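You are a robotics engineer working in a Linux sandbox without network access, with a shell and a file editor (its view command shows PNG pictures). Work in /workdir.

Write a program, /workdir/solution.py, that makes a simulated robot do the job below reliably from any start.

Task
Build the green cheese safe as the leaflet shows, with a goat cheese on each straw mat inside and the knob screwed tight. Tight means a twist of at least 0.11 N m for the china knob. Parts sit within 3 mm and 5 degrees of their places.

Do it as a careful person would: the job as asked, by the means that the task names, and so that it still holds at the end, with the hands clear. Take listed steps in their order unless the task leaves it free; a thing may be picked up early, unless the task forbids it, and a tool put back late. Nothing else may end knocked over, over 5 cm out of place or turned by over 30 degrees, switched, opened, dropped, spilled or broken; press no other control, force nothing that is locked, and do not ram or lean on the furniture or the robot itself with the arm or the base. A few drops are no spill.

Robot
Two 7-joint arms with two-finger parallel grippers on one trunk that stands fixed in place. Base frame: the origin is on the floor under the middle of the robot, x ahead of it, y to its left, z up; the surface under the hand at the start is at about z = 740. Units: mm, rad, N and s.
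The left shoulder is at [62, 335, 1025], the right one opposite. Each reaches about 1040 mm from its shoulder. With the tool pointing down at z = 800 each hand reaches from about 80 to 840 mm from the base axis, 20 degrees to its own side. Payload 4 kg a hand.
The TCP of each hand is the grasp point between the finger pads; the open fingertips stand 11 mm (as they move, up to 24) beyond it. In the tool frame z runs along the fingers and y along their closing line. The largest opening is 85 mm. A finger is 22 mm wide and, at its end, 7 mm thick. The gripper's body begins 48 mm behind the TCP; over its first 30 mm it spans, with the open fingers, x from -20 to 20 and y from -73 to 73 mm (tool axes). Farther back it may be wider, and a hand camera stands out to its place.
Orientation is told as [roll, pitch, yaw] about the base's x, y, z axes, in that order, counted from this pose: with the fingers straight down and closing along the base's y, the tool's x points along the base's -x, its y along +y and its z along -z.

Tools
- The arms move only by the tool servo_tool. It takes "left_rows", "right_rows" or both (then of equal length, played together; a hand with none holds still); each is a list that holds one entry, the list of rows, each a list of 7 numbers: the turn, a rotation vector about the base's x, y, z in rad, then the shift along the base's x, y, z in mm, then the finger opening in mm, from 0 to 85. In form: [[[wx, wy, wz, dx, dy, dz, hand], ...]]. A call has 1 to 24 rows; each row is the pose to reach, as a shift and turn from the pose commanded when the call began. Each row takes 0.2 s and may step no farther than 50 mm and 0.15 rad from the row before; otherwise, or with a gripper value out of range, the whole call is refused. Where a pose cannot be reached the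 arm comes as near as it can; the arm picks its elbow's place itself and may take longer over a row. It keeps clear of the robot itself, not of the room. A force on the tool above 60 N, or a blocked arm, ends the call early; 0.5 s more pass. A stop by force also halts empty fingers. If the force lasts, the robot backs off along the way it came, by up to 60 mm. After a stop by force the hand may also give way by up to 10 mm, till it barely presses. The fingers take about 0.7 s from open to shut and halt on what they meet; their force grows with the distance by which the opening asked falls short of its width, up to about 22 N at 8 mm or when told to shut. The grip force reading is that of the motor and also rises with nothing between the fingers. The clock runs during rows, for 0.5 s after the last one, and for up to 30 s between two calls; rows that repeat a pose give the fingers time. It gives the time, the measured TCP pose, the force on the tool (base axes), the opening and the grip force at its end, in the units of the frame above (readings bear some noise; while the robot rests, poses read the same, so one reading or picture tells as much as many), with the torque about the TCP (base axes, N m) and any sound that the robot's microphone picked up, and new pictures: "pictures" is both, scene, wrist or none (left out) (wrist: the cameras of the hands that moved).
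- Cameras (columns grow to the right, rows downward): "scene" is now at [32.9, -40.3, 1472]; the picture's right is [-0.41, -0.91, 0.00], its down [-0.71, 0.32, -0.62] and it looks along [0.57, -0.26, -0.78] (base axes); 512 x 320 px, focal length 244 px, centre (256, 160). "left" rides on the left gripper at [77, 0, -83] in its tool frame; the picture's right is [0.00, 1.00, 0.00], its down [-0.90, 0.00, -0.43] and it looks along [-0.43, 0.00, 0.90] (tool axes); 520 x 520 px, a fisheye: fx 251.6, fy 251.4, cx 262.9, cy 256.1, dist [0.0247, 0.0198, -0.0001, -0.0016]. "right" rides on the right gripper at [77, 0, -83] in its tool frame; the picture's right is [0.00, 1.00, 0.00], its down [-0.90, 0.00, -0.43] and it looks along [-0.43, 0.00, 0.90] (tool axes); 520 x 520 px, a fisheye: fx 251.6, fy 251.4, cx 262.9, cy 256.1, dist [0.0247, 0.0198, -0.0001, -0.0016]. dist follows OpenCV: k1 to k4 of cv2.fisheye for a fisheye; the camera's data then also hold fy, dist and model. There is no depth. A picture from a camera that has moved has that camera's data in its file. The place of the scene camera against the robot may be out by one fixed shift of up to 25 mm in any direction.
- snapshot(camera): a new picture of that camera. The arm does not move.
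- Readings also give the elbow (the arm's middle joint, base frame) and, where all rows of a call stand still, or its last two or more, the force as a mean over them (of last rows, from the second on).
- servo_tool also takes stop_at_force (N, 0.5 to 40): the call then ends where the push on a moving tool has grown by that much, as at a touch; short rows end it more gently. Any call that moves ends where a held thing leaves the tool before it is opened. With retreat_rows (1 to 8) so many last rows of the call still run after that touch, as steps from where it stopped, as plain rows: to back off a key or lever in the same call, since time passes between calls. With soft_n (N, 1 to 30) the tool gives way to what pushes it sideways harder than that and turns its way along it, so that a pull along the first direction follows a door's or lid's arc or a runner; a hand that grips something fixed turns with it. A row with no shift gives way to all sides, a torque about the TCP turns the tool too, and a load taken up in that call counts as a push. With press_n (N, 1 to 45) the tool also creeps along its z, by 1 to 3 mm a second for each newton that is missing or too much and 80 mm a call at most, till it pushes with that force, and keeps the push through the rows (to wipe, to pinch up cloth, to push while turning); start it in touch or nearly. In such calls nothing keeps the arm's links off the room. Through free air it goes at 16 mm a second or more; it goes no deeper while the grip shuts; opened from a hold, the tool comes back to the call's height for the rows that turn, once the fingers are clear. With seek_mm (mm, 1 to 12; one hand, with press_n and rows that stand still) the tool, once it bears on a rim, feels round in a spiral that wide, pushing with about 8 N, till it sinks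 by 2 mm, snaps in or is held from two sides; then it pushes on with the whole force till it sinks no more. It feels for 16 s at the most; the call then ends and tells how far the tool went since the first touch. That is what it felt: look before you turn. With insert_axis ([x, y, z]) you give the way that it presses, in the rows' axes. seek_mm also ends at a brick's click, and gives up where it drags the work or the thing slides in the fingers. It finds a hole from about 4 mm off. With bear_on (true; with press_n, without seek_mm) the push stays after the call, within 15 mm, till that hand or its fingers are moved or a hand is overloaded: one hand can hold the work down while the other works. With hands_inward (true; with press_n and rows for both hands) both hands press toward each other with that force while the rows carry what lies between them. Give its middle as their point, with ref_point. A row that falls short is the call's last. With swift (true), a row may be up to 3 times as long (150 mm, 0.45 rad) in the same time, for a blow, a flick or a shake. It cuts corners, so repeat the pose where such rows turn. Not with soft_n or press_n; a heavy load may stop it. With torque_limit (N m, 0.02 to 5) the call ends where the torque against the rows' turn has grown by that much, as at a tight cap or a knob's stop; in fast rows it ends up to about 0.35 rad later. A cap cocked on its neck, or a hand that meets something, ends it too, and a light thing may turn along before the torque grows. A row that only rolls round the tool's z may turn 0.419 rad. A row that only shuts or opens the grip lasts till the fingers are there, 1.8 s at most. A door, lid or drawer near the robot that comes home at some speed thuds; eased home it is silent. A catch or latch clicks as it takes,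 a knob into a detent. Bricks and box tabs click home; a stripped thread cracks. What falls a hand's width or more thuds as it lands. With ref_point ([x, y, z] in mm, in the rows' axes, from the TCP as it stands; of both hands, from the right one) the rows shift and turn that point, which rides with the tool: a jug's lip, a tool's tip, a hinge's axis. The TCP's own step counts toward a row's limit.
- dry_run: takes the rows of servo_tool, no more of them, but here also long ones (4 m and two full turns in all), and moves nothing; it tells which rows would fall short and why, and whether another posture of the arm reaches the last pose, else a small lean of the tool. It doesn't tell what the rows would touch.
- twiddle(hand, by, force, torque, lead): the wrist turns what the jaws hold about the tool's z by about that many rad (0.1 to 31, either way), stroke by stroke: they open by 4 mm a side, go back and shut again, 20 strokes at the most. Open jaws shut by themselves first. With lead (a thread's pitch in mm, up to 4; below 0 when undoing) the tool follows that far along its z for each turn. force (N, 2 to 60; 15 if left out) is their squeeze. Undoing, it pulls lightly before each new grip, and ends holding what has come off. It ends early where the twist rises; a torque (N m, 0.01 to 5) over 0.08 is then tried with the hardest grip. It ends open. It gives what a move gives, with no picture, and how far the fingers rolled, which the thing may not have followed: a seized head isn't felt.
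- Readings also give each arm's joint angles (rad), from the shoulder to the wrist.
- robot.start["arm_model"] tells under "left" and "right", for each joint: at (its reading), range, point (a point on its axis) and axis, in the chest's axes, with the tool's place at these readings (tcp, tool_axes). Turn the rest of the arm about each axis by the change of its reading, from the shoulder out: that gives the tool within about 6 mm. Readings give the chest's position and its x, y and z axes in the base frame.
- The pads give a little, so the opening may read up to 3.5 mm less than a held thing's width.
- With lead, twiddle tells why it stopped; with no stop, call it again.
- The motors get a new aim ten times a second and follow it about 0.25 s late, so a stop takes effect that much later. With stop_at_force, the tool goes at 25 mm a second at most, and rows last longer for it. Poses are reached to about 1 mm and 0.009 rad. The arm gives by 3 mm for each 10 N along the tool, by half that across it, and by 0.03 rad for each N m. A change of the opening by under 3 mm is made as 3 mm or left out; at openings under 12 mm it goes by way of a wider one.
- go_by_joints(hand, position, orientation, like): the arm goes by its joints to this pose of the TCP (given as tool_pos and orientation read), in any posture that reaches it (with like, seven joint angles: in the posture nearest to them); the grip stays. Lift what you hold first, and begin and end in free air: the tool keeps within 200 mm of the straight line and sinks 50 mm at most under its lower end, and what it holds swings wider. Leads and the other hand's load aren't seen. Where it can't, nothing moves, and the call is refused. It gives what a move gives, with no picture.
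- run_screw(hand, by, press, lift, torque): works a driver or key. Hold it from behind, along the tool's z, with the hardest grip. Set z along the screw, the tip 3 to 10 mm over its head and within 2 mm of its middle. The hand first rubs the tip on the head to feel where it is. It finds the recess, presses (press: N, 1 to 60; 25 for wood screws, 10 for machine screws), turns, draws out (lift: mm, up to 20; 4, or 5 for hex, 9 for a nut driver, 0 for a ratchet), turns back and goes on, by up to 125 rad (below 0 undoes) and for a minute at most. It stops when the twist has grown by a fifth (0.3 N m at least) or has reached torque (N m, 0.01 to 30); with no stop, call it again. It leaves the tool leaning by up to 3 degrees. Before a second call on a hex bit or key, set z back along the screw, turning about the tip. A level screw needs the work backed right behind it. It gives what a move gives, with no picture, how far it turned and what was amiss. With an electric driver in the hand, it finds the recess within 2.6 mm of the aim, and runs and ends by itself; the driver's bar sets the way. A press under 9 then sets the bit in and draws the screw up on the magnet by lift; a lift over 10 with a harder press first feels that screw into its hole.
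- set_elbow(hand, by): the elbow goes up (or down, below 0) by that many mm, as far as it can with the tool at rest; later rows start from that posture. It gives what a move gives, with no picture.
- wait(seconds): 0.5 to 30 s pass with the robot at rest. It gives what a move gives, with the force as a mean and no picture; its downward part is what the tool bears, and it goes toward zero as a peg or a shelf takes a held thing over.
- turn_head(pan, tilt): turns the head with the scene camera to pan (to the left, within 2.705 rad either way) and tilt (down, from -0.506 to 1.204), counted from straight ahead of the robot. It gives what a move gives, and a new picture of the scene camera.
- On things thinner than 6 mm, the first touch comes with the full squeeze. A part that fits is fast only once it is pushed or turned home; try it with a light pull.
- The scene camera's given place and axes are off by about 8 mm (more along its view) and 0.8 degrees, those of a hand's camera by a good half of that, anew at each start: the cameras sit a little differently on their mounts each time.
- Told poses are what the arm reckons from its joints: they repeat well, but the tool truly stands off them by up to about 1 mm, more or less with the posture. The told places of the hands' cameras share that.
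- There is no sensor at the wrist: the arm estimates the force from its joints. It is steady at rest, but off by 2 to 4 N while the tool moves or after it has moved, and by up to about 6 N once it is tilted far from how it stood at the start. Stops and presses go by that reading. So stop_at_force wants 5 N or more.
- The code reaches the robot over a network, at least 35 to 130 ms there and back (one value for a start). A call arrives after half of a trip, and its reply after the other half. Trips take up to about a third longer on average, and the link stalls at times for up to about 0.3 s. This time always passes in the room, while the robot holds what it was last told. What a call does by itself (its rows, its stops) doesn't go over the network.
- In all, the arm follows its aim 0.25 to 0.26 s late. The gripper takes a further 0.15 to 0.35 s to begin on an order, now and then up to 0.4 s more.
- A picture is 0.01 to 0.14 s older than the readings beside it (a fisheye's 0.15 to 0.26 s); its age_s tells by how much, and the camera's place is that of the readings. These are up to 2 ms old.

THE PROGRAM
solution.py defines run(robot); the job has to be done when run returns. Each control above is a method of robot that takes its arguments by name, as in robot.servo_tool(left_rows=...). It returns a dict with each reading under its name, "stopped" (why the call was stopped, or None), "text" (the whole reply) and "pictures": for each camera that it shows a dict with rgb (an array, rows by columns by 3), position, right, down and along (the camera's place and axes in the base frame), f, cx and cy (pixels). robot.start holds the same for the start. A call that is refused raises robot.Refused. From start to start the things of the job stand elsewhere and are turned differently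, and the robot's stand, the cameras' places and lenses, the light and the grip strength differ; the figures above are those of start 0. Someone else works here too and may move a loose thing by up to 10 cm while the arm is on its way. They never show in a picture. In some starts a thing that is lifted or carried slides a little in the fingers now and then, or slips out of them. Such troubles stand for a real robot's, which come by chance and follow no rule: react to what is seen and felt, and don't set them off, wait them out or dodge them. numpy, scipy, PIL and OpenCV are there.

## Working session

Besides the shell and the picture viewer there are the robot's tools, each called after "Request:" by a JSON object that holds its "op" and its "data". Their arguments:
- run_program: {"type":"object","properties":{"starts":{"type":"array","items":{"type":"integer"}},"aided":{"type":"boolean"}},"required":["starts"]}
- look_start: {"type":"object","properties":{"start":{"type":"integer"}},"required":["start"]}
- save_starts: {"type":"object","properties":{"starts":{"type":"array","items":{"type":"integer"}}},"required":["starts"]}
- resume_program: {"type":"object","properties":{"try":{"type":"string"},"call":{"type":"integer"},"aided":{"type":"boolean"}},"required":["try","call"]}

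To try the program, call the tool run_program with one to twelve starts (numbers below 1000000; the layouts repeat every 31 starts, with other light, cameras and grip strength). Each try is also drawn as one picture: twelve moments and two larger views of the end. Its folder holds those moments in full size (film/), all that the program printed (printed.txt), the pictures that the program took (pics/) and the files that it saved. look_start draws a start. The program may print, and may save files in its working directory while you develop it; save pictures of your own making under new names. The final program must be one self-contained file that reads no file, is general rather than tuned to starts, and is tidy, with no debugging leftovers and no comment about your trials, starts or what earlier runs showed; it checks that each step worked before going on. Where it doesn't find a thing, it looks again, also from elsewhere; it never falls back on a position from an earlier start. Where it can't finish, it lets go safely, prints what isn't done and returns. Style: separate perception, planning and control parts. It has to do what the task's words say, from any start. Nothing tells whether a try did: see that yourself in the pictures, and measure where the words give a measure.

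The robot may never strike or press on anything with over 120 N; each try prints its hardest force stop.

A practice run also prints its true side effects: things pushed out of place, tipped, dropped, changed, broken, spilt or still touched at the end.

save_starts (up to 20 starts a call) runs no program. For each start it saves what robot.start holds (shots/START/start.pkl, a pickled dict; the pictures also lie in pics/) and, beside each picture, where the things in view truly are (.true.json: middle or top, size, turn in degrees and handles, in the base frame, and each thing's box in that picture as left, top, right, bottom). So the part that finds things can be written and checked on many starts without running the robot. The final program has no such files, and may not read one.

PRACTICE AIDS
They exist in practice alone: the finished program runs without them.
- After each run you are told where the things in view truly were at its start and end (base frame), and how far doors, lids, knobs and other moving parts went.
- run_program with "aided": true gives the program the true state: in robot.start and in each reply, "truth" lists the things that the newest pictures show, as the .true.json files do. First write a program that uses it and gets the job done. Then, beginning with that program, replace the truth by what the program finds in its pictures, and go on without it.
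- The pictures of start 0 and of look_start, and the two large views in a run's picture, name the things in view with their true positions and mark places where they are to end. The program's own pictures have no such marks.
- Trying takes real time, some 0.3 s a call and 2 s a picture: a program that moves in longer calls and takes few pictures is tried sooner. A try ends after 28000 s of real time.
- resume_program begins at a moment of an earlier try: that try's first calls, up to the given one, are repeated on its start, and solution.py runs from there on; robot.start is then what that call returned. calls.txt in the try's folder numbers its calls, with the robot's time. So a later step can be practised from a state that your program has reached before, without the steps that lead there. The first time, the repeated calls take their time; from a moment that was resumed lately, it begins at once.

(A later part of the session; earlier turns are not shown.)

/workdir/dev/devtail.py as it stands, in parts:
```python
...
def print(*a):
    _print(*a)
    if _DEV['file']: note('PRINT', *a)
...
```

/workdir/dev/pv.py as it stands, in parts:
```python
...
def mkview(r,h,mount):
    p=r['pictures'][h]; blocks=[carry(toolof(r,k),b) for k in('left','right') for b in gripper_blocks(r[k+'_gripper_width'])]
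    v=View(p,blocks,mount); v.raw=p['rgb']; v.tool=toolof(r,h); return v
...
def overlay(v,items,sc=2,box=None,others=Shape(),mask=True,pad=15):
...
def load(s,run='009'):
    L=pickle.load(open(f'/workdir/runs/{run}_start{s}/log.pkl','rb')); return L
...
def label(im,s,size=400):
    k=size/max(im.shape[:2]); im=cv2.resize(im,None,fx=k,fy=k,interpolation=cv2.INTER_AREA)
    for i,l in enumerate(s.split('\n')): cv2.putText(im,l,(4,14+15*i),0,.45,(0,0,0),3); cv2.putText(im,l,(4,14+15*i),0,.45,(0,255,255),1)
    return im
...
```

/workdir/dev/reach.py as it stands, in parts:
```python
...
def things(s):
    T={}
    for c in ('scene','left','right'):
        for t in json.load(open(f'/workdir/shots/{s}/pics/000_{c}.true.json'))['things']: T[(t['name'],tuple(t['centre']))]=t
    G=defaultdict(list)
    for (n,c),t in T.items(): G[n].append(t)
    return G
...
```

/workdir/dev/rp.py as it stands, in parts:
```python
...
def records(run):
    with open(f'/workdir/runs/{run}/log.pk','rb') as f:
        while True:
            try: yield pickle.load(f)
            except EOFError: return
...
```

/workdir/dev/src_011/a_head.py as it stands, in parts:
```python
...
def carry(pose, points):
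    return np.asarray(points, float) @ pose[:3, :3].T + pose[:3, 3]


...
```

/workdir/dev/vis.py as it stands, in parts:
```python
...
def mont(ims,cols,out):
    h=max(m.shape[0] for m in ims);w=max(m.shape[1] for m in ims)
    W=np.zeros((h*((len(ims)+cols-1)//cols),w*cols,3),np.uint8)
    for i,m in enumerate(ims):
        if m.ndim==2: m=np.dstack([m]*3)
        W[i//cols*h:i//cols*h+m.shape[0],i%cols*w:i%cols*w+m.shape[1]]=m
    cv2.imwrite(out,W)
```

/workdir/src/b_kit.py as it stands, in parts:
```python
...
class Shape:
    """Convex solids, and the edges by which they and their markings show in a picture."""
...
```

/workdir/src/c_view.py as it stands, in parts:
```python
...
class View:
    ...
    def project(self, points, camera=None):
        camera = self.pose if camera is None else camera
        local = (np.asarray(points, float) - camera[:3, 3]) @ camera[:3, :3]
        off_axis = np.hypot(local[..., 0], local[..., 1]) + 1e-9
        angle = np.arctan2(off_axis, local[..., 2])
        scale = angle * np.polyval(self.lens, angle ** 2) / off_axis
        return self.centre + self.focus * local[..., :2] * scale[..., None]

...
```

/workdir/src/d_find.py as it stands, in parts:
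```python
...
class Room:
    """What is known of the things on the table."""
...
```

Request:
{"op": "run_program", "data": {"starts": [1207,1308,1409,1510,1607,1708,1809,1910,2005,2106,2211,2312], "aided": true}}

```text
start 1207: the program ran to its end; ended at 127 s after 50 calls; force stops 0; side effects: none; picture: runs/018_start1207/film.png
truly, at the start (base frame, mm): cheese safe floor middle [571.0, -69.0, 754.0], turned 11.0 degrees; grooved post middle [743.0, -162.0, 810.0], turned -97.0 degrees; gauze panel middle [576.0, -224.0, 794.0], turned 11.0 degrees; grooved post middle [735.0, -220.0, 810.0], turned -97.0 degrees; gauze panel middle [584.0, -265.0, 794.0], turned 11.0 degrees; grooved post middle [728.0, -277.0, 810.0], turned -7.0 degrees; gauze panel middle [592.0, -306.0, 794.0], turned 11.0 degrees; grooved post middle [721.0, -335.0, 810.0], turned -7.0 degrees; gauze panel middle [600.0, -347.0, 794.0], turned 11.0 degrees; goat cheese middle [806.0, 226.0, 756.0], turned 99.0 degrees; goat cheese middle [724.0, 251.0, 756.0], turned -158.0 degrees; cheese safe roof middle [574.0, 218.0, 768.0], turned -82.0 degrees; china knob middle [739.0, 58.0, 757.0], turned 46.0 degrees; panel holder middle [588.0, -286.0, 752.0], turned -79.0 degrees; post holder middle [732.0, -248.0, 750.0], turned -97.0 degrees
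truly, at the end (base frame, mm): cheese safe floor middle [571.0, -69.0, 754.0], turned 11.0 degrees; grooved post middle [743.0, -162.0, 810.0], turned -97.0 degrees; gauze panel middle [576.0, -224.0, 794.0], turned 11.0 degrees; grooved post middle [735.0, -220.0, 810.0], turned -97.0 degrees; gauze panel middle [584.0, -265.0, 794.0], turned 11.0 degrees; grooved post middle [728.0, -277.0, 810.0], turned -7.0 degrees; gauze panel middle [592.0, -306.0, 794.0], turned 11.0 degrees; grooved post middle [721.0, -335.0, 810.0], turned -7.0 degrees; gauze panel middle [600.0, -347.0, 794.0], turned 11.0 degrees; goat cheese middle [588.0, -46.0, 784.0], turned 140.0 degrees; goat cheese middle [553.0, -95.0, 784.0], turned -162.0 degrees; cheese safe roof middle [574.0, 218.0, 768.0], turned -82.0 degrees; china knob middle [739.0, 58.0, 757.0], turned 46.0 degrees; panel holder middle [588.0, -286.0, 752.0], turned -79.0 degrees; hive roof middle [548.0, -685.0, 768.0], turned -90.0 degrees
Hitch: the post slipped out of the hand
post []
time 127.4 calls 50 cpu 9

start 1308: the program ran to its end; ended at 276 s after 127 calls; force stops 0; side effects: none; picture: runs/018_start1308/film.png
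truly, at the start (base frame, mm): cheese safe floor middle [611.0, -80.0, 754.0], turned -91.0 degrees; grooved post middle [690.0, -219.0, 810.0], turned -93.0 degrees; gauze panel middle [505.0, -244.0, 794.0], turned 5.0 degrees; grooved post middle [688.0, -277.0, 810.0], turned -93.0 degrees; gauze panel middle [509.0, -286.0, 794.0], turned 5.0 degrees; grooved post middle [685.0, -335.0, 810.0], turned -3.0 degrees; gauze panel middle [512.0, -328.0, 794.0], turned 5.0 degrees; grooved post middle [682.0, -393.0, 810.0], turned -3.0 degrees; gauze panel middle [516.0, -370.0, 794.0], turned 5.0 degrees; goat cheese middle [836.0, 240.0, 756.0], turned -156.0 degrees; goat cheese middle [675.0, 141.0, 756.0], turned 33.0 degrees; cheese safe roof middle [508.0, 151.0, 768.0], turned 100.0 degrees; china knob middle [703.0, 329.0, 757.0], turned -78.0 degrees; panel holder middle [510.0, -307.0, 752.0], turned -85.0 degrees; post holder middle [686.0, -306.0, 750.0], turned -93.0 degrees; cheese safe leaflet middle [834.0, -50.0, 873.0], turned -90.0 degrees
truly, at the end (base frame, mm): cheese safe floor middle [611.0, -80.0, 754.0], turned -91.0 degrees; grooved post middle [544.0, -11.0, 818.0], turned -91.0 degrees; gauze panel middle [680.0, -81.0, 817.0], turned -91.0 degrees; grooved post middle [680.0, -13.0, 818.0], turned -180.0 degrees; gauze panel middle [553.0, -168.0, 789.0], turned -1.0 degrees; grooved post middle [542.0, -147.0, 818.0], turned -1.0 degrees; gauze panel middle [512.0, -328.0, 794.0], turned 5.0 degrees; grooved post middle [678.0, -149.0, 818.0], turned 89.0 degrees; gauze panel middle [516.0, -370.0, 794.0], turned 5.0 degrees; goat cheese middle [590.0, -58.0, 784.0], turned -172.0 degrees; goat cheese middle [632.0, -102.0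, 784.0], turned 34.0 degrees; cheese safe roof middle [508.0, 151.0, 768.0], turned 100.0 degrees; china knob middle [703.0, 329.0, 757.0], turned -78.0 degrees; panel holder middle [510.0, -307.0, 752.0], turned -85.0 degrees; hive roof middle [498.0, -685.0, 768.0], turned -90.0 degrees; post holder middle [686.0, -306.0, 750.0], turned -93.0 degrees
Hitch: the cheese is not where it was
Hitch: the panel slipped out of the hand
panel [([553.0, -168.0, 789.0], 6)]
time 276.2 calls 127 cpu 17

start 1409: the program ran to its end; ended at 334 s after 164 calls; force stops 0; side effects: none; picture: runs/018_start1409/film.png
truly, at the start (base frame, mm): cheese safe floor middle [699.0, -30.0, 754.0], turned -111.0 degrees; grooved post middle [742.0, -207.0, 810.0], turned -77.0 degrees; gauze panel middle [613.0, -209.0, 794.0], turned -4.0 degrees; grooved post middle [754.0, -264.0, 810.0], turned -77.0 degrees; gauze panel middle [611.0, -251.0, 794.0], turned -4.0 degrees; grooved post middle [767.0, -320.0, 810.0], turned 13.0 degrees; gauze panel middle [608.0, -293.0, 794.0], turned -4.0 degrees; grooved post middle [780.0, -377.0, 810.0], turned 13.0 degrees; gauze panel middle [605.0, -335.0, 794.0], turned -4.0 degrees; goat cheese middle [535.0, 65.0, 756.0], turned -119.0 degrees; goat cheese middle [747.0, 242.0, 756.0], turned -46.0 degrees; cheese safe roof middle [582.0, 219.0, 768.0], turned -176.0 degrees; china knob middle [853.0, 303.0, 757.0], turned 99.0 degrees; panel holder middle [609.0, -272.0, 752.0], turned -94.0 degrees; post holder middle [761.0, -292.0, 750.0], turned -77.0 degrees
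truly, at the end (base frame, mm): cheese safe floor middle [574.0, -45.0, 754.0], turned -110.0 degrees; grooved post middle [487.0, -86.0, 818.0], turned -22.0 degrees; gauze panel middle [597.0, 19.0, 818.0], turned -20.0 degrees; grooved post middle [661.0, -4.0, 818.0], turned 160.0 degrees; gauze panel middle [589.0, -214.0, 769.0], turned -44.0 degrees; grooved post middle [533.0, 42.0, 818.0], turned -110.0 degrees; gauze panel middle [608.0, -296.0, 794.0], turned -4.0 degrees; grooved post middle [615.0, -132.0, 818.0], turned 70.0 degrees; gauze panel middle [605.0, -335.0, 794.0], turned -4.0 degrees; goat cheese middle [588.0, -71.0, 784.0], turned -123.0 degrees; goat cheese middle [560.0, -17.0, 784.0], turned -36.0 degrees; cheese safe roof middle [582.0, 219.0, 768.0], turned -176.0 degrees; china knob middle [853.0, 303.0, 757.0], turned 99.0 degrees; panel holder middle [609.0, -272.0, 752.0], turned -94.0 degrees; hive roof middle [598.0, -685.0, 768.0], turned -90.0 degrees
Hitch: the panel slipped out of the hand
panel [([589.0, -214.0, 769.0], 92), ([608.0, -296.0, 794.0], 5)]
time 333.5 calls 164 cpu 16

start 1510: the program ran to its end; ended at 140 s after 52 calls; force stops 0; side effects: none; picture: runs/018_start1510/film.png
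truly, at the start (base frame, mm): cheese safe floor middle [607.0, -59.0, 754.0], turned -85.0 degrees; grooved post middle [712.0, -235.0, 810.0], turned -89.0 degrees; gauze panel middle [564.0, -232.0, 794.0], turned 11.0 degrees; grooved post middle [712.0, -293.0, 810.0], turned -89.0 degrees; gauze panel middle [572.0, -274.0, 794.0], turned 11.0 degrees; grooved post middle [713.0, -351.0, 810.0], turned 1.0 degrees; gauze panel middle [580.0, -315.0, 794.0], turned 11.0 degrees; grooved post middle [714.0, -409.0, 810.0], turned 1.0 degrees; gauze panel middle [588.0, -356.0, 794.0], turned 11.0 degrees; goat cheese middle [735.0, 105.0, 756.0], turned -124.0 degrees; goat cheese middle [525.0, 295.0, 756.0], turned 52.0 degrees; cheese safe roof middle [572.0, 147.0, 768.0], turned -91.0 degrees; china knob middle [799.0, 254.0, 757.0], turned -56.0 degrees; panel holder middle [576.0, -294.0, 752.0], turned -79.0 degrees; post holder middle [713.0, -322.0, 750.0], turned -89.0 degrees; hive roof middle [548.0, -685.0, 768.0], turned -90.0 degrees
truly, at the end (base frame, mm): cheese safe floor middle [530.0, -49.0, 754.0], turned -91.0 degrees; grooved post middle [712.0, -235.0, 810.0], turned -89.0 degrees; gauze panel middle [564.0, -232.0, 794.0], turned 11.0 degrees; grooved post middle [712.0, -293.0, 810.0], turned -89.0 degrees; gauze panel middle [572.0, -274.0, 794.0], turned 11.0 degrees; grooved post middle [713.0, -351.0, 810.0], turned 1.0 degrees; gauze panel middle [580.0, -315.0, 794.0], turned 11.0 degrees; grooved post middle [714.0, -409.0, 810.0], turned 1.0 degrees; gauze panel middle [588.0, -356.0, 794.0], turned 11.0 degrees; goat cheese middle [550.0, -72.0, 784.0], turned -125.0 degrees; goat cheese middle [665.0, -50.0, 765.0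], turned -98.0 degrees; cheese safe roof middle [572.0, 147.0, 768.0], turned -91.0 degrees; china knob middle [799.0, 254.0, 757.0], turned -56.0 degrees; panel holder middle [576.0, -294.0, 752.0], turned -79.0 degrees; hive roof middle [548.0, -685.0, 768.0], turned -90.0 degrees; post holder middle [713.0, -322.0, 750.0], turned -89.0 degrees
Hitch: the floor is not where it was
Hitch: the cheese does not show on the floor
Hitch: a part for the floor, or the floor itself, was not found
Hitch: no hand gets at the cheese on the floor
Hitch: no hand gets at the cheese on the floor
Not done: lay the cheeses on the mats; stand the posts in the floor; slide the panels between the posts; set the roof on the posts; screw the knob tight.
time 140.1 calls 52 cpu 18

start 1607: the program ran to its end; ended at 237 s after 111 calls; force stops 0; side effects: none; picture: runs/018_start1607/film.png
truly, at the start (base frame, mm): cheese safe floor middle [634.0, -117.0, 754.0], turned -96.0 degrees; grooved post middle [745.0, -268.0, 810.0], turned -92.0 degrees; gauze panel middle [541.0, -268.0, 794.0], turned 19.0 degrees; grooved post middle [743.0, -326.0, 810.0], turned -92.0 degrees; gauze panel middle [555.0, -308.0, 794.0], turned 19.0 degrees; grooved post middle [741.0, -384.0, 810.0], turned -2.0 degrees; gauze panel middle [568.0, -348.0, 794.0], turned 19.0 degrees; grooved post middle [740.0, -442.0, 810.0], turned -2.0 degrees; gauze panel middle [582.0, -388.0, 794.0], turned 19.0 degrees; goat cheese middle [731.0, 31.0, 756.0], turned -83.0 degrees; goat cheese middle [727.0, 129.0, 756.0], turned -95.0 degrees; cheese safe roof middle [573.0, 90.0, 768.0], turned 0.0 degrees; china knob middle [757.0, 211.0, 757.0], turned -151.0 degrees; panel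 holder middle [562.0, -328.0, 752.0], turned -71.0 degrees; post holder middle [742.0, -355.0, 750.0], turned -92.0 degrees
truly, at the end (base frame, mm): cheese safe floor middle [634.0, -117.0, 754.0], turned -96.0 degrees; grooved post middle [573.0, -42.0, 818.0], turned -96.0 degrees; gauze panel middle [541.0, -269.0, 794.0], turned 19.0 degrees; grooved post middle [709.0, -56.0, 818.0], turned 175.0 degrees; gauze panel middle [555.0, -308.0, 794.0], turned 19.0 degrees; grooved post middle [695.0, -191.0, 818.0], turned 85.0 degrees; gauze panel middle [568.0, -348.0, 794.0], turned 19.0 degrees; grooved post middle [560.0, -178.0, 818.0], turned -5.0 degrees; gauze panel middle [583.0, -390.0, 795.0], turned 19.0 degrees; goat cheese middle [656.0, -141.0, 784.0], turned -74.0 degrees; goat cheese middle [614.0, -95.0, 784.0], turned -101.0 degrees; cheese safe roof middle [573.0, 90.0, 768.0], turned 0.0 degrees; china knob middle [757.0, 211.0, 757.0], turned -151.0 degrees; panel holder middle [562.0, -328.0, 752.0], turned -71.0 degrees; hive roof middle [548.0, -735.0, 768.0], turned -90.0 degrees; post holder middle [742.0, -355.0, 750.0], turned -92.0 degrees
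Hitch: the panel slipped out of the hand
panel []
time 236.8 calls 111 cpu 13

start 1708: the program ran to its end; ended at 257 s after 123 calls; force stops 0; side effects: none; picture: runs/018_start1708/film.png
truly, at the start (base frame, mm): cheese safe floor middle [457.0, 44.0, 754.0], turned 96.0 degrees; grooved post middle [613.0, -152.0, 810.0], turned -86.0 degrees; gauze panel middle [451.0, -98.0, 794.0], turned 2.0 degrees; grooved post middle [616.0, -210.0, 810.0], turned -86.0 degrees; gauze panel middle [452.0, -140.0, 794.0], turned 2.0 degrees; grooved post middle [620.0, -268.0, 810.0], turned 4.0 degrees; gauze panel middle [453.0, -182.0, 794.0], turned 2.0 degrees; grooved post middle [624.0, -326.0, 810.0], turned 4.0 degrees; gauze panel middle [454.0, -224.0, 794.0], turned 2.0 degrees; goat cheese middle [612.0, 100.0, 756.0], turned -72.0 degrees; goat cheese middle [757.0, 330.0, 756.0], turned 30.0 degrees; cheese safe roof middle [548.0, 303.0, 768.0], turned -77.0 degrees; china knob middle [708.0, 429.0, 757.0], turned 156.0 degrees; panel holder middle [452.0, -161.0, 752.0], turned -88.0 degrees; post holder middle [618.0, -239.0, 750.0], turned -86.0 degrees; cheese safe leaflet middle [767.0, -67.0, 873.0], turned -91.0 degrees
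truly, at the end (base frame, mm): cheese safe floor middle [457.0, 44.0, 754.0], turned 96.0 degrees; grooved post middle [382.0, 105.0, 818.0], turned -84.0 degrees; gauze panel middle [525.0, 51.0, 817.0], turned -84.0 degrees; grooved post middle [517.0, 119.0, 818.0], turned -174.0 degrees; gauze panel middle [451.0, -82.0, 769.0], turned 20.0 degrees; grooved post middle [397.0, -31.0, 818.0], turned 6.0 degrees; gauze panel middle [453.0, -182.0, 794.0], turned 2.0 degrees; grooved post middle [532.0, -16.0, 818.0], turned 96.0 degrees; gauze panel middle [454.0, -224.0, 794.0], turned 2.0 degrees; goat cheese middle [433.0, 64.0, 784.0], turned -66.0 degrees; goat cheese middle [481.0, 25.0, 784.0], turned 21.0 degrees; cheese safe roof middle [548.0, 303.0, 768.0], turned -77.0 degrees; china knob middle [708.0, 429.0, 757.0], turned 156.0 degrees; hive roof middle [448.0, -585.0, 768.0], turned -90.0 degrees; crown board middle [610.0, -585.0, 750.0], turned -90.0 degrees; panel holder middle [452.0, -161.0, 752.0], turned -88.0 degrees
Hitch: the panel slipped out of the hand
panel [([451.0, -82.0, 769.0], 88)]
time 256.9 calls 123 cpu 14

start 1809: the program ran to its end; ended at 284 s after 136 calls; force stops 0; side effects: none; picture: runs/018_start1809/film.png
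truly, at the start (base frame, mm): cheese safe floor middle [521.0, 45.0, 754.0], turned 30.0 degrees; grooved post middle [673.0, -167.0, 810.0], turned -91.0 degrees; gauze panel middle [538.0, -144.0, 794.0], turned -27.0 degrees; grooved post middle [671.0, -225.0, 810.0], turned -91.0 degrees; gauze panel middle [519.0, -182.0, 794.0], turned -27.0 degrees; grooved post middle [670.0, -283.0, 810.0], turned -1.0 degrees; gauze panel middle [500.0, -219.0, 794.0], turned -27.0 degrees; grooved post middle [668.0, -341.0, 810.0], turned -1.0 degrees; gauze panel middle [482.0, -257.0, 794.0], turned -27.0 degrees; goat cheese middle [779.0, 352.0, 756.0], turned 114.0 degrees; goat cheese middle [688.0, 170.0, 756.0], turned -98.0 degrees; cheese safe roof middle [516.0, 299.0, 768.0], turned 16.0 degrees; china knob middle [672.0, 299.0, 757.0], turned -60.0 degrees; panel holder middle [510.0, -201.0, 752.0], turned -117.0 degrees; post holder middle [671.0, -254.0, 750.0], turned -91.0 degrees
truly, at the end (base frame, mm): cheese safe floor middle [521.0, 45.0, 754.0], turned 30.0 degrees; grooved post middle [428.0, 69.0, 818.0], turned -59.0 degrees; gauze panel middle [487.0, 104.0, 818.0], turned 31.0 degrees; grooved post middle [545.0, 138.0, 818.0], turned -150.0 degrees; gauze panel middle [580.0, 80.0, 818.0], turned -60.0 degrees; grooved post middle [497.0, -48.0, 818.0], turned 30.0 degrees; gauze panel middle [630.0, -68.0, 800.0], turned -74.0 degrees; grooved post middle [614.0, 21.0, 818.0], turned 120.0 degrees; gauze panel middle [482.0, -257.0, 794.0], turned -27.0 degrees; goat cheese middle [528.0, 75.0, 784.0], turned 115.0 degrees; goat cheese middle [515.0, 15.0, 784.0], turned -97.0 degrees; cheese safe roof middle [516.0, 299.0, 768.0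], turned 16.0 degrees; china knob middle [672.0, 299.0, 757.0], turned -60.0 degrees; hive roof middle [498.0, -635.0, 768.0], turned -90.0 degrees; panel holder middle [510.0, -201.0, 752.0], turned -117.0 degrees; post holder middle [671.0, -254.0, 750.0], turned -92.0 degrees
Hitch: the panel slipped out of the hand
panel [([630.0, -68.0, 800.0], 90)]
time 283.8 calls 136 cpu 17

start 1910: the program ran to its end; ended at 317 s after 150 calls; force stops 0; side effects: none; picture: runs/018_start1910/film.png
truly, at the start (base frame, mm): cheese safe floor middle [524.0, -102.0, 754.0], turned 3.0 degrees; grooved post middle [625.0, -256.0, 810.0], turned -93.0 degrees; gauze panel middle [492.0, -268.0, 794.0], turned -1.0 degrees; grooved post middle [622.0, -314.0, 810.0], turned -93.0 degrees; gauze panel middle [491.0, -310.0, 794.0], turned -1.0 degrees; grooved post middle [619.0, -372.0, 810.0], turned -3.0 degrees; gauze panel middle [490.0, -352.0, 794.0], turned -1.0 degrees; grooved post middle [615.0, -429.0, 810.0], turned -3.0 degrees; gauze panel middle [490.0, -394.0, 794.0], turned -1.0 degrees; goat cheese middle [693.0, 229.0, 756.0], turned 80.0 degrees; goat cheese middle [562.0, 253.0, 756.0], turned 22.0 degrees; cheese safe roof middle [486.0, 99.0, 768.0], turned -91.0 degrees; china knob middle [396.0, 249.0, 757.0], turned 111.0 degrees; panel holder middle [491.0, -331.0, 752.0], turned -91.0 degrees; post holder middle [620.0, -343.0, 750.0], turned -93.0 degrees; cheese safe leaflet middle [772.0, -76.0, 873.0], turned -89.0 degrees
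truly, at the end (base frame, mm): cheese safe floor middle [524.0, -102.0, 754.0], turned 3.0 degrees; grooved post middle [453.0, -38.0, 818.0], turned -87.0 degrees; gauze panel middle [593.0, -100.0, 817.0], turned -87.0 degrees; grooved post middle [589.0, -31.0, 818.0], turned -176.0 degrees; gauze panel middle [520.0, -34.0, 817.0], turned 3.0 degrees; grooved post middle [460.0, -174.0, 818.0], turned 3.0 degrees; gauze panel middle [527.0, -171.0, 817.0], turned 3.0 degrees; grooved post middle [596.0, -167.0, 818.0], turned 93.0 degrees; gauze panel middle [488.0, -393.0, 794.0], turned -1.0 degrees; goat cheese middle [546.0, -79.0, 784.0], turned 83.0 degrees; goat cheese middle [503.0, -126.0, 784.0], turned 25.0 degrees; cheese safe roof middle [486.0, 99.0, 768.0], turned -91.0 degrees; china knob middle [396.0, 249.0, 757.0], turned 111.0 degrees; panel holder middle [491.0, -331.0, 752.0], turned -91.0 degrees; post holder middle [620.0, -343.0, 750.0], turned -93.0 degrees; hive roof middle [448.0, -735.0, 768.0], turned -90.0 degrees
Hitch: the panel slipped out of the hand
panel []
time 316.5 calls 150 cpu 16

start 2005: the program ran to its end; ended at 174 s after 79 calls; force stops 0; side effects: none; picture: runs/018_start2005/film.png
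truly, at the start (base frame, mm): cheese safe floor middle [534.0, -1.0, 754.0], turned 93.0 degrees; grooved post middle [621.0, -155.0, 810.0], turned -83.0 degrees; gauze panel middle [467.0, -168.0, 794.0], turned -13.0 degrees; grooved post middle [628.0, -213.0, 810.0], turned -83.0 degrees; gauze panel middle [457.0, -209.0, 794.0], turned -13.0 degrees; grooved post middle [634.0, -271.0, 810.0], turned 7.0 degrees; gauze panel middle [448.0, -250.0, 794.0], turned -13.0 degrees; grooved post middle [641.0, -328.0, 810.0], turned 7.0 degrees; gauze panel middle [438.0, -291.0, 794.0], turned -13.0 degrees; goat cheese middle [392.0, 46.0, 756.0], turned 29.0 degrees; goat cheese middle [624.0, 293.0, 756.0], turned -119.0 degrees; cheese safe roof middle [444.0, 254.0, 768.0], turned 87.0 degrees; china knob middle [588.0, 369.0, 757.0], turned 6.0 degrees; panel holder middle [453.0, -229.0, 752.0], turned -103.0 degrees; post holder middle [631.0, -242.0, 750.0], turned -83.0 degrees; cheese safe leaflet middle [789.0, -23.0, 873.0], turned -90.0 degrees
truly, at the end (base frame, mm): cheese safe floor middle [534.0, -1.0, 754.0], turned 93.0 degrees; grooved post middle [397.0, -8.0, 753.0], turned -174.0 degrees; gauze panel middle [467.0, -168.0, 794.0], turned -13.0 degrees; grooved post middle [599.0, 70.0, 818.0], turned -178.0 degrees; gauze panel middle [457.0, -209.0, 794.0], turned -13.0 degrees; grooved post middle [634.0, -271.0, 810.0], turned 7.0 degrees; gauze panel middle [448.0, -250.0, 794.0], turned -13.0 degrees; grooved post middle [605.0, -66.0, 818.0], turned 93.0 degrees; gauze panel middle [438.0, -291.0, 794.0], turned -13.0 degrees; goat cheese middle [514.0, 21.0, 784.0], turned 34.0 degrees; goat cheese middle [557.0, -23.0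, 784.0], turned -116.0 degrees; cheese safe roof middle [444.0, 254.0, 768.0], turned 87.0 degrees; china knob middle [588.0, 369.0, 757.0], turned 6.0 degrees; hive roof middle [448.0, -635.0, 768.0], turned -90.0 degrees; panel holder middle [453.0, -229.0, 752.0], turned -103.0 degrees; crown board middle [610.0, -635.0, 750.0], turned -90.0 degrees
Hitch: the post slipped out of the hand
post [([397.0, -8.0, 753.0], 90)]
time 173.6 calls 79 cpu 10

start 2106: the program ran to its end; ended at 209 s after 93 calls; force stops 0; side effects: none; picture: runs/018_start2106/film.png
truly, at the start (base frame, mm): cheese safe floor middle [571.0, -69.0, 754.0], turned 11.0 degrees; grooved post middle [743.0, -162.0, 810.0], turned -97.0 degrees; gauze panel middle [576.0, -224.0, 794.0], turned 11.0 degrees; grooved post middle [735.0, -220.0, 810.0], turned -97.0 degrees; gauze panel middle [584.0, -265.0, 794.0], turned 11.0 degrees; grooved post middle [728.0, -277.0, 810.0], turned -7.0 degrees; gauze panel middle [592.0, -306.0, 794.0], turned 11.0 degrees; grooved post middle [721.0, -335.0, 810.0], turned -7.0 degrees; gauze panel middle [600.0, -347.0, 794.0], turned 11.0 degrees; goat cheese middle [806.0, 226.0, 756.0], turned 99.0 degrees; goat cheese middle [724.0, 251.0, 756.0], turned -158.0 degrees; cheese safe roof middle [574.0, 218.0, 768.0], turned -82.0 degrees; china knob middle [739.0, 58.0, 757.0], turned 46.0 degrees; panel holder middle [588.0, -286.0, 752.0], turned -79.0 degrees; post holder middle [732.0, -248.0, 750.0], turned -97.0 degrees
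truly, at the end (base frame, mm): cheese safe floor middle [571.0, -69.0, 754.0], turned 11.0 degrees; grooved post middle [573.0, -153.0, 832.0], turned -15.0 degrees; gauze panel middle [576.0, -224.0, 794.0], turned 11.0 degrees; grooved post middle [625.0, 11.0, 818.0], turned -169.0 degrees; gauze panel middle [584.0, -265.0, 794.0], turned 11.0 degrees; grooved post middle [492.0, -15.0, 818.0], turned -79.0 degrees; gauze panel middle [592.0, -306.0, 794.0], turned 11.0 degrees; grooved post middle [650.0, -124.0, 818.0], turned 101.0 degrees; gauze panel middle [600.0, -347.0, 794.0], turned 11.0 degrees; goat cheese middle [588.0, -45.0, 784.0], turned 140.0 degrees; goat cheese middle [554.0, -96.0, 784.0], turned -163.0 degrees; cheese safe roof middle [574.0, 218.0, 768.0], turned -82.0 degrees; china knob middle [739.0, 58.0, 757.0], turned 46.0 degrees; panel holder middle [588.0, -286.0, 752.0], turned -79.0 degrees; hive roof middle [548.0, -685.0, 768.0], turned -90.0 degrees
Hitch: the post slipped out of the hand
post []
time 209.2 calls 93 cpu 12

start 2211: the program ran to its end; ended at 407 s after 190 calls; force stops 0; side effects: none; picture: runs/018_start2211/film.png
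truly, at the start (base frame, mm): cheese safe floor middle [653.0, -1.0, 754.0], turned -13.0 degrees; grooved post middle [735.0, -186.0, 810.0], turned -94.0 degrees; gauze panel middle [597.0, -205.0, 794.0], turned -2.0 degrees; grooved post middle [730.0, -244.0, 810.0], turned -94.0 degrees; gauze panel middle [595.0, -247.0, 794.0], turned -2.0 degrees; grooved post middle [726.0, -302.0, 810.0], turned -4.0 degrees; gauze panel middle [594.0, -289.0, 794.0], turned -2.0 degrees; grooved post middle [722.0, -360.0, 810.0], turned -4.0 degrees; gauze panel middle [592.0, -331.0, 794.0], turned -2.0 degrees; goat cheese middle [736.0, 168.0, 756.0], turned 105.0 degrees; goat cheese middle [710.0, 321.0, 756.0], turned -153.0 degrees; cheese safe roof middle [548.0, 262.0, 768.0], turned -107.0 degrees; china knob middle [660.0, 409.0, 757.0], turned 154.0 degrees; panel holder middle [595.0, -268.0, 752.0], turned -92.0 degrees; post holder middle [728.0, -273.0, 750.0], turned -94.0 degrees
truly, at the end (base frame, mm): cheese safe floor middle [531.0, 25.0, 754.0], turned -16.0 degrees; grooved post middle [484.0, 109.0, 818.0], turned -106.0 degrees; gauze panel middle [550.0, 90.0, 817.0], turned -16.0 degrees; grooved post middle [615.0, 71.0, 818.0], turned 164.0 degrees; gauze panel middle [596.0, 4.0, 817.0], turned -106.0 degrees; grooved post middle [577.0, -60.0, 818.0], turned 74.0 degrees; gauze panel middle [511.0, -41.0, 817.0], turned -16.0 degrees; grooved post middle [446.0, -22.0, 818.0], turned -16.0 degrees; gauze panel middle [466.0, 43.0, 817.0], turned 74.0 degrees; goat cheese middle [505.0, 9.0, 784.0], turned 105.0 degrees; goat cheese middle [560.0, 37.0, 784.0], turned -155.0 degrees; cheese safe roof middle [518.0, 211.0, 783.0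], turned -104.0 degrees; china knob middle [660.0, 409.0, 757.0], turned 154.0 degrees; hive roof middle [548.0, -635.0, 768.0], turned -90.0 degrees; panel holder middle [595.0, -268.0, 752.0], turned -92.0 degrees
Hitch: the roof slipped out of the hand
roof [([518.0, 211.0, 783.0], 9)]
time 406.6 calls 190 cpu 20

start 2312: the program ran to its end; ended at 379 s after 179 calls; force stops 0; side effects: none; picture: runs/018_start2312/film.png
truly, at the start (base frame, mm): cheese safe floor middle [511.0, -67.0, 754.0], turned -9.0 degrees; grooved post middle [583.0, -254.0, 810.0], turned -89.0 degrees; gauze panel middle [452.0, -230.0, 794.0], turned 2.0 degrees; grooved post middle [584.0, -312.0, 810.0], turned -89.0 degrees; gauze panel middle [454.0, -272.0, 794.0], turned 2.0 degrees; grooved post middle [585.0, -370.0, 810.0], turned 1.0 degrees; gauze panel middle [456.0, -314.0, 794.0], turned 2.0 degrees; grooved post middle [586.0, -428.0, 810.0], turned 1.0 degrees; gauze panel middle [458.0, -356.0, 794.0], turned 2.0 degrees; goat cheese middle [543.0, 308.0, 756.0], turned -8.0 degrees; goat cheese middle [622.0, 326.0, 756.0], turned -22.0 degrees; cheese safe roof middle [508.0, 152.0, 768.0], turned -169.0 degrees; china knob middle [441.0, 321.0, 757.0], turned -15.0 degrees; post holder middle [585.0, -341.0, 750.0], turned -89.0 degrees; panel holder middle [455.0, -293.0, 752.0], turned -88.0 degrees; cheese safe leaflet middle [776.0, -101.0, 873.0], turned -90.0 degrees
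truly, at the end (base frame, mm): cheese safe floor middle [511.0, -67.0, 754.0], turned -9.0 degrees; grooved post middle [455.0, 11.0, 818.0], turned -98.0 degrees; gauze panel middle [578.0, -79.0, 817.0], turned -99.0 degrees; grooved post middle [589.0, -11.0, 818.0], turned 171.0 degrees; gauze panel middle [522.0, 0.0, 817.0], turned -9.0 degrees; grooved post middle [433.0, -124.0, 818.0], turned -9.0 degrees; gauze panel middle [500.0, -134.0, 817.0], turned -9.0 degrees; grooved post middle [567.0, -146.0, 818.0], turned 81.0 degrees; gauze panel middle [444.0, -58.0, 817.0], turned -99.0 degrees; goat cheese middle [486.0, -85.0, 784.0], turned -18.0 degrees; goat cheese middle [537.0, -50.0, 784.0], turned -31.0 degrees; cheese safe roof middle [542.0, 197.0, 766.0], turned -160.0 degrees; china knob middle [441.0, 321.0, 757.0], turned -15.0 degrees; panel holder middle [455.0, -293.0, 752.0], turned -88.0 degrees; post holder middle [585.0, -341.0, 750.0], turned -89.0 degrees; hive roof middle [448.0, -685.0, 768.0], turned -90.0 degrees
Hitch: the roof slipped out of the hand
roof [([542.0, 197.0, 766.0], 152)]
time 379.0 calls 179 cpu 20
```

```bash
cd /workdir/dev; cat > fv.py <<'E'
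from pv import *
from rp import records
NM={'post':'grooved post','panel':'gauze panel','roof':'cheese safe roof','knob':'china knob','cheese':'goat cheese'}
def fell(run):
    e=pickle.load(open(f'/workdir/runs/{run}/fell.pk','rb')); R=Room()
    for t,(n,b,p,built) in zip(R.things,e['state']): t.place,t.built,t.bearer=p,built,None if b is None else R.things[b]
    th=R.things[e['thing']]; th.last_seen=e['spot']; n0,n1,n2=e['n']; over,near,T=[],[],[]
    for i,(n,a,r) in enumerate(records(run)):
        if n0<i<=n2 and not isinstance(r,str) and r.get('pictures'):
            (over if i<=n1 else near).extend(mkview(r,h,e['mounts'][h]) for h in r['pictures'] if h!='scene'); T+=[t for t in r.get('truth',[]) if t['name']==NM[th.name]]
    others=[carry(t.pose,(0,0,50)) for t in R.things if t.name==th.name and t.known]
    T=max(T,key=lambda t:min([np.linalg.norm(o-t['centre']) for o in others]+[999]),default=None)
    return R,th,over,near,T
RUNS=[os.path.basename(os.path.dirname(f)) for f in sorted(glob.glob('/workdir/runs/*/fell.pk'))]
def crop(v,c,r=95,sc=3,items=(),others=Shape()):
    p=v.project(np.array(c,float)); box=np.clip(np.r_[p-r,p+r],0,520).astype(int)
    return overlay(v,list(items),sc=sc,box=box,mask=False,others=others)
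if __name__=='__main__':
    ims=[]
    for run in (sys.argv[1:] or RUNS):
        R,th,over,near,T=fell(run); print(run,th.name,len(near),th.last_seen[:3,3].round(),T and (T['centre'],T['yaw'],T['tilt'],T['foot_top_z']))
        c=T['centre'] if T else th.last_seen[:3,3]
        for v in (near[0],near[len(near)//2]): ims.append(label(crop(v,c,110),run[9:],330))
    mont(ims,6,'/workdir/v/a.png')
E
python3 fv.py; grep -v "update\|search\|dry\|pinch" ../runs/018_start1510/notes.txt | cut -c1-200 | sed -n 8,45p
```

```text
017_start1003 post 6 [546. 140. 913.] ([657.0, 98.0, 763.0], 7.0, 102, [737.0, 789.0])
017_start1104 post 6 [ 598. -162.  900.] ([641.0, -115.0, 753.0], -167.0, 90, [740.0, 766.0])
018_start1207 post 5 [ 736. -220.  959.] ([735.0, -220.0, 810.0], -97.0, 0, [746.0, 874.0])
018_start1308 panel 6 [ 576. -110.  996.] ([553.0, -168.0, 789.0], -1.0, 6, [740.0, 839.0])
018_start1409 panel 6 [ 626. -146.  996.] ([589.0, -214.0, 769.0], -44.0, 92, [764.0, 774.0])
018_start1607 panel 6 [ 610. -331.  938.] ([583.0, -390.0, 795.0], 19.0, 2, [745.0, 844.0])
018_start1708 panel 6 [452. -68. 990.] ([451.0, -82.0, 769.0], 20.0, 88, [764.0, 775.0])
018_start1809 panel 6 [ 549.  -39. 1000.] ([630.0, -68.0, 800.0], -74.0, 90, [740.0, 859.0])
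018_start1910 panel 6 [ 483. -323.  900.] ([488.0, -393.0, 794.0], -1.0, 0, [745.0, 844.0])
018_start2005 post 6 [464.  64. 918.] ([397.0, -8.0, 753.0], -174.0, 90, [740.0, 766.0])
018_start2106 post 6 [ 534. -150.  908.] ([573.0, -153.0, 832.0], -15.0, 0, [768.0, 896.0])
018_start2211 roof 6 [540. 127. 964.] ([518.0, 211.0, 783.0], -104.0, 9, [740.0, 825.0])
018_start2312 roof 6 [512. -68. 964.] ([542.0, 197.0, 766.0], -160.0, 152, [700.0, 832.0])
5 14s survey [] <roof 570,147,768 err -1.5,-0.1,0.5 y0 t0> <floor 606,-59,754 err -0.7,-0.0,0.0 y0 t0> <rack 575,-295,752 err -0.7,-0.6,0.0 y-0 t0> <holder 712,-322,750 err -1.1,0.0,0.0 y-0 t0> <leafl
7 25s move cheese left 1.83 0.000 [630.2 -79.0 768.0]
8 31s sight cheese 0.95 30 [0.35 0.24 0.079]
8 31s located <cheese 524,295,756 err -1.2,0.3,0.0 t0>
10 35s gripped 49.2 2.10
12 41s sight floor 0.89 98 [-0.19 0.95 0.13 -0.000 -0.000 -0.010]
16 46s sight floor 0.11 146 [0.22 -2.69 -0.16 -0.000 0.000 0.052]
16 46s PRINT Hitch: the floor is not where it was
19 55s grooves 0.000 6.69
19 55s grooves 0.000 4.47
19 55s grooves 0.000 7.32
19 55s grooves 0.000 6.34
19 55s survey [] <roof 570,147,768 err -1.7,-0.2,0.5 y0 t0> <floor 529,-50,754 err -1.4,-0.9,0.0 y90 t0> <rack 575,-295,752 err -0.8,-0.7,0.0 y-0 t0> <holder 712,-322,750 err -1.5,-0.2,0.0 y-0 t0> <le
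22 62s sight floor 0.64 137 [0.35 0.83 -0.030 -0.000 -0.000 -0.001]
22 62s settle cheese 0.074 30 [0.094 0.30 0.004]
22 62s PRINT Hitch: the cheese does not show on the floor
25 71s grooves 0.000 6.55
25 71s grooves 0.000 5.13
25 71s grooves 0.000 7.67
25 71s grooves 0.000 7.22
28 80s grooves 0.000 13.8
28 80s grooves 0.000 11.3
28 80s grooves 0.000 16.9
28 80s grooves 0.000 18.5
31 89s grooves 0.000 13.7
31 89s grooves 0.000 11.2
31 89s grooves 0.000 16.9
31 89s grooves 0.000 18.7
31 89s survey [cheese] <roof 571,147,768 err -1.5,-0.1,0.5 y0 t0> <floor 529,-50,754 err -1.2,-0.9,0.0 y-0 t0> <rack 575,-295,752 err -0.7,-0.7,0.0 y-0 t0> <holder 712,-322,750 err -1.4,-0.2,0.0 y-0 t
33 94s move cheese left 1.16 0.000 [550.3 -72.4 768.0]
34 98s sight cheese 0.86 30 [1.66 0.99 0.46]
34 98s located <cheese 735,105,756 err 0.2,0.4,0.0 t0>
38 107s gripped 49.5 3.20
40 112s sight floor 0.81 94 [-0.73 1.33 -0.11 0.000 0.000 -0.000]
44 117s sight floor 0.80 144 [-0.15 -0.40 -0.40 -0.001 -0.000 -0.001]
44 117s settle cheese 0.92 30 [-0.93 0.27 0.071]
44 117s located <cheese 548,-71,784 err -1.5,0.7,0.1 t0>
44 117s built True [-0.94 0.25 0.071] <cheese 548,-71,784 err -1.5,0.7,0.1 t0>
```

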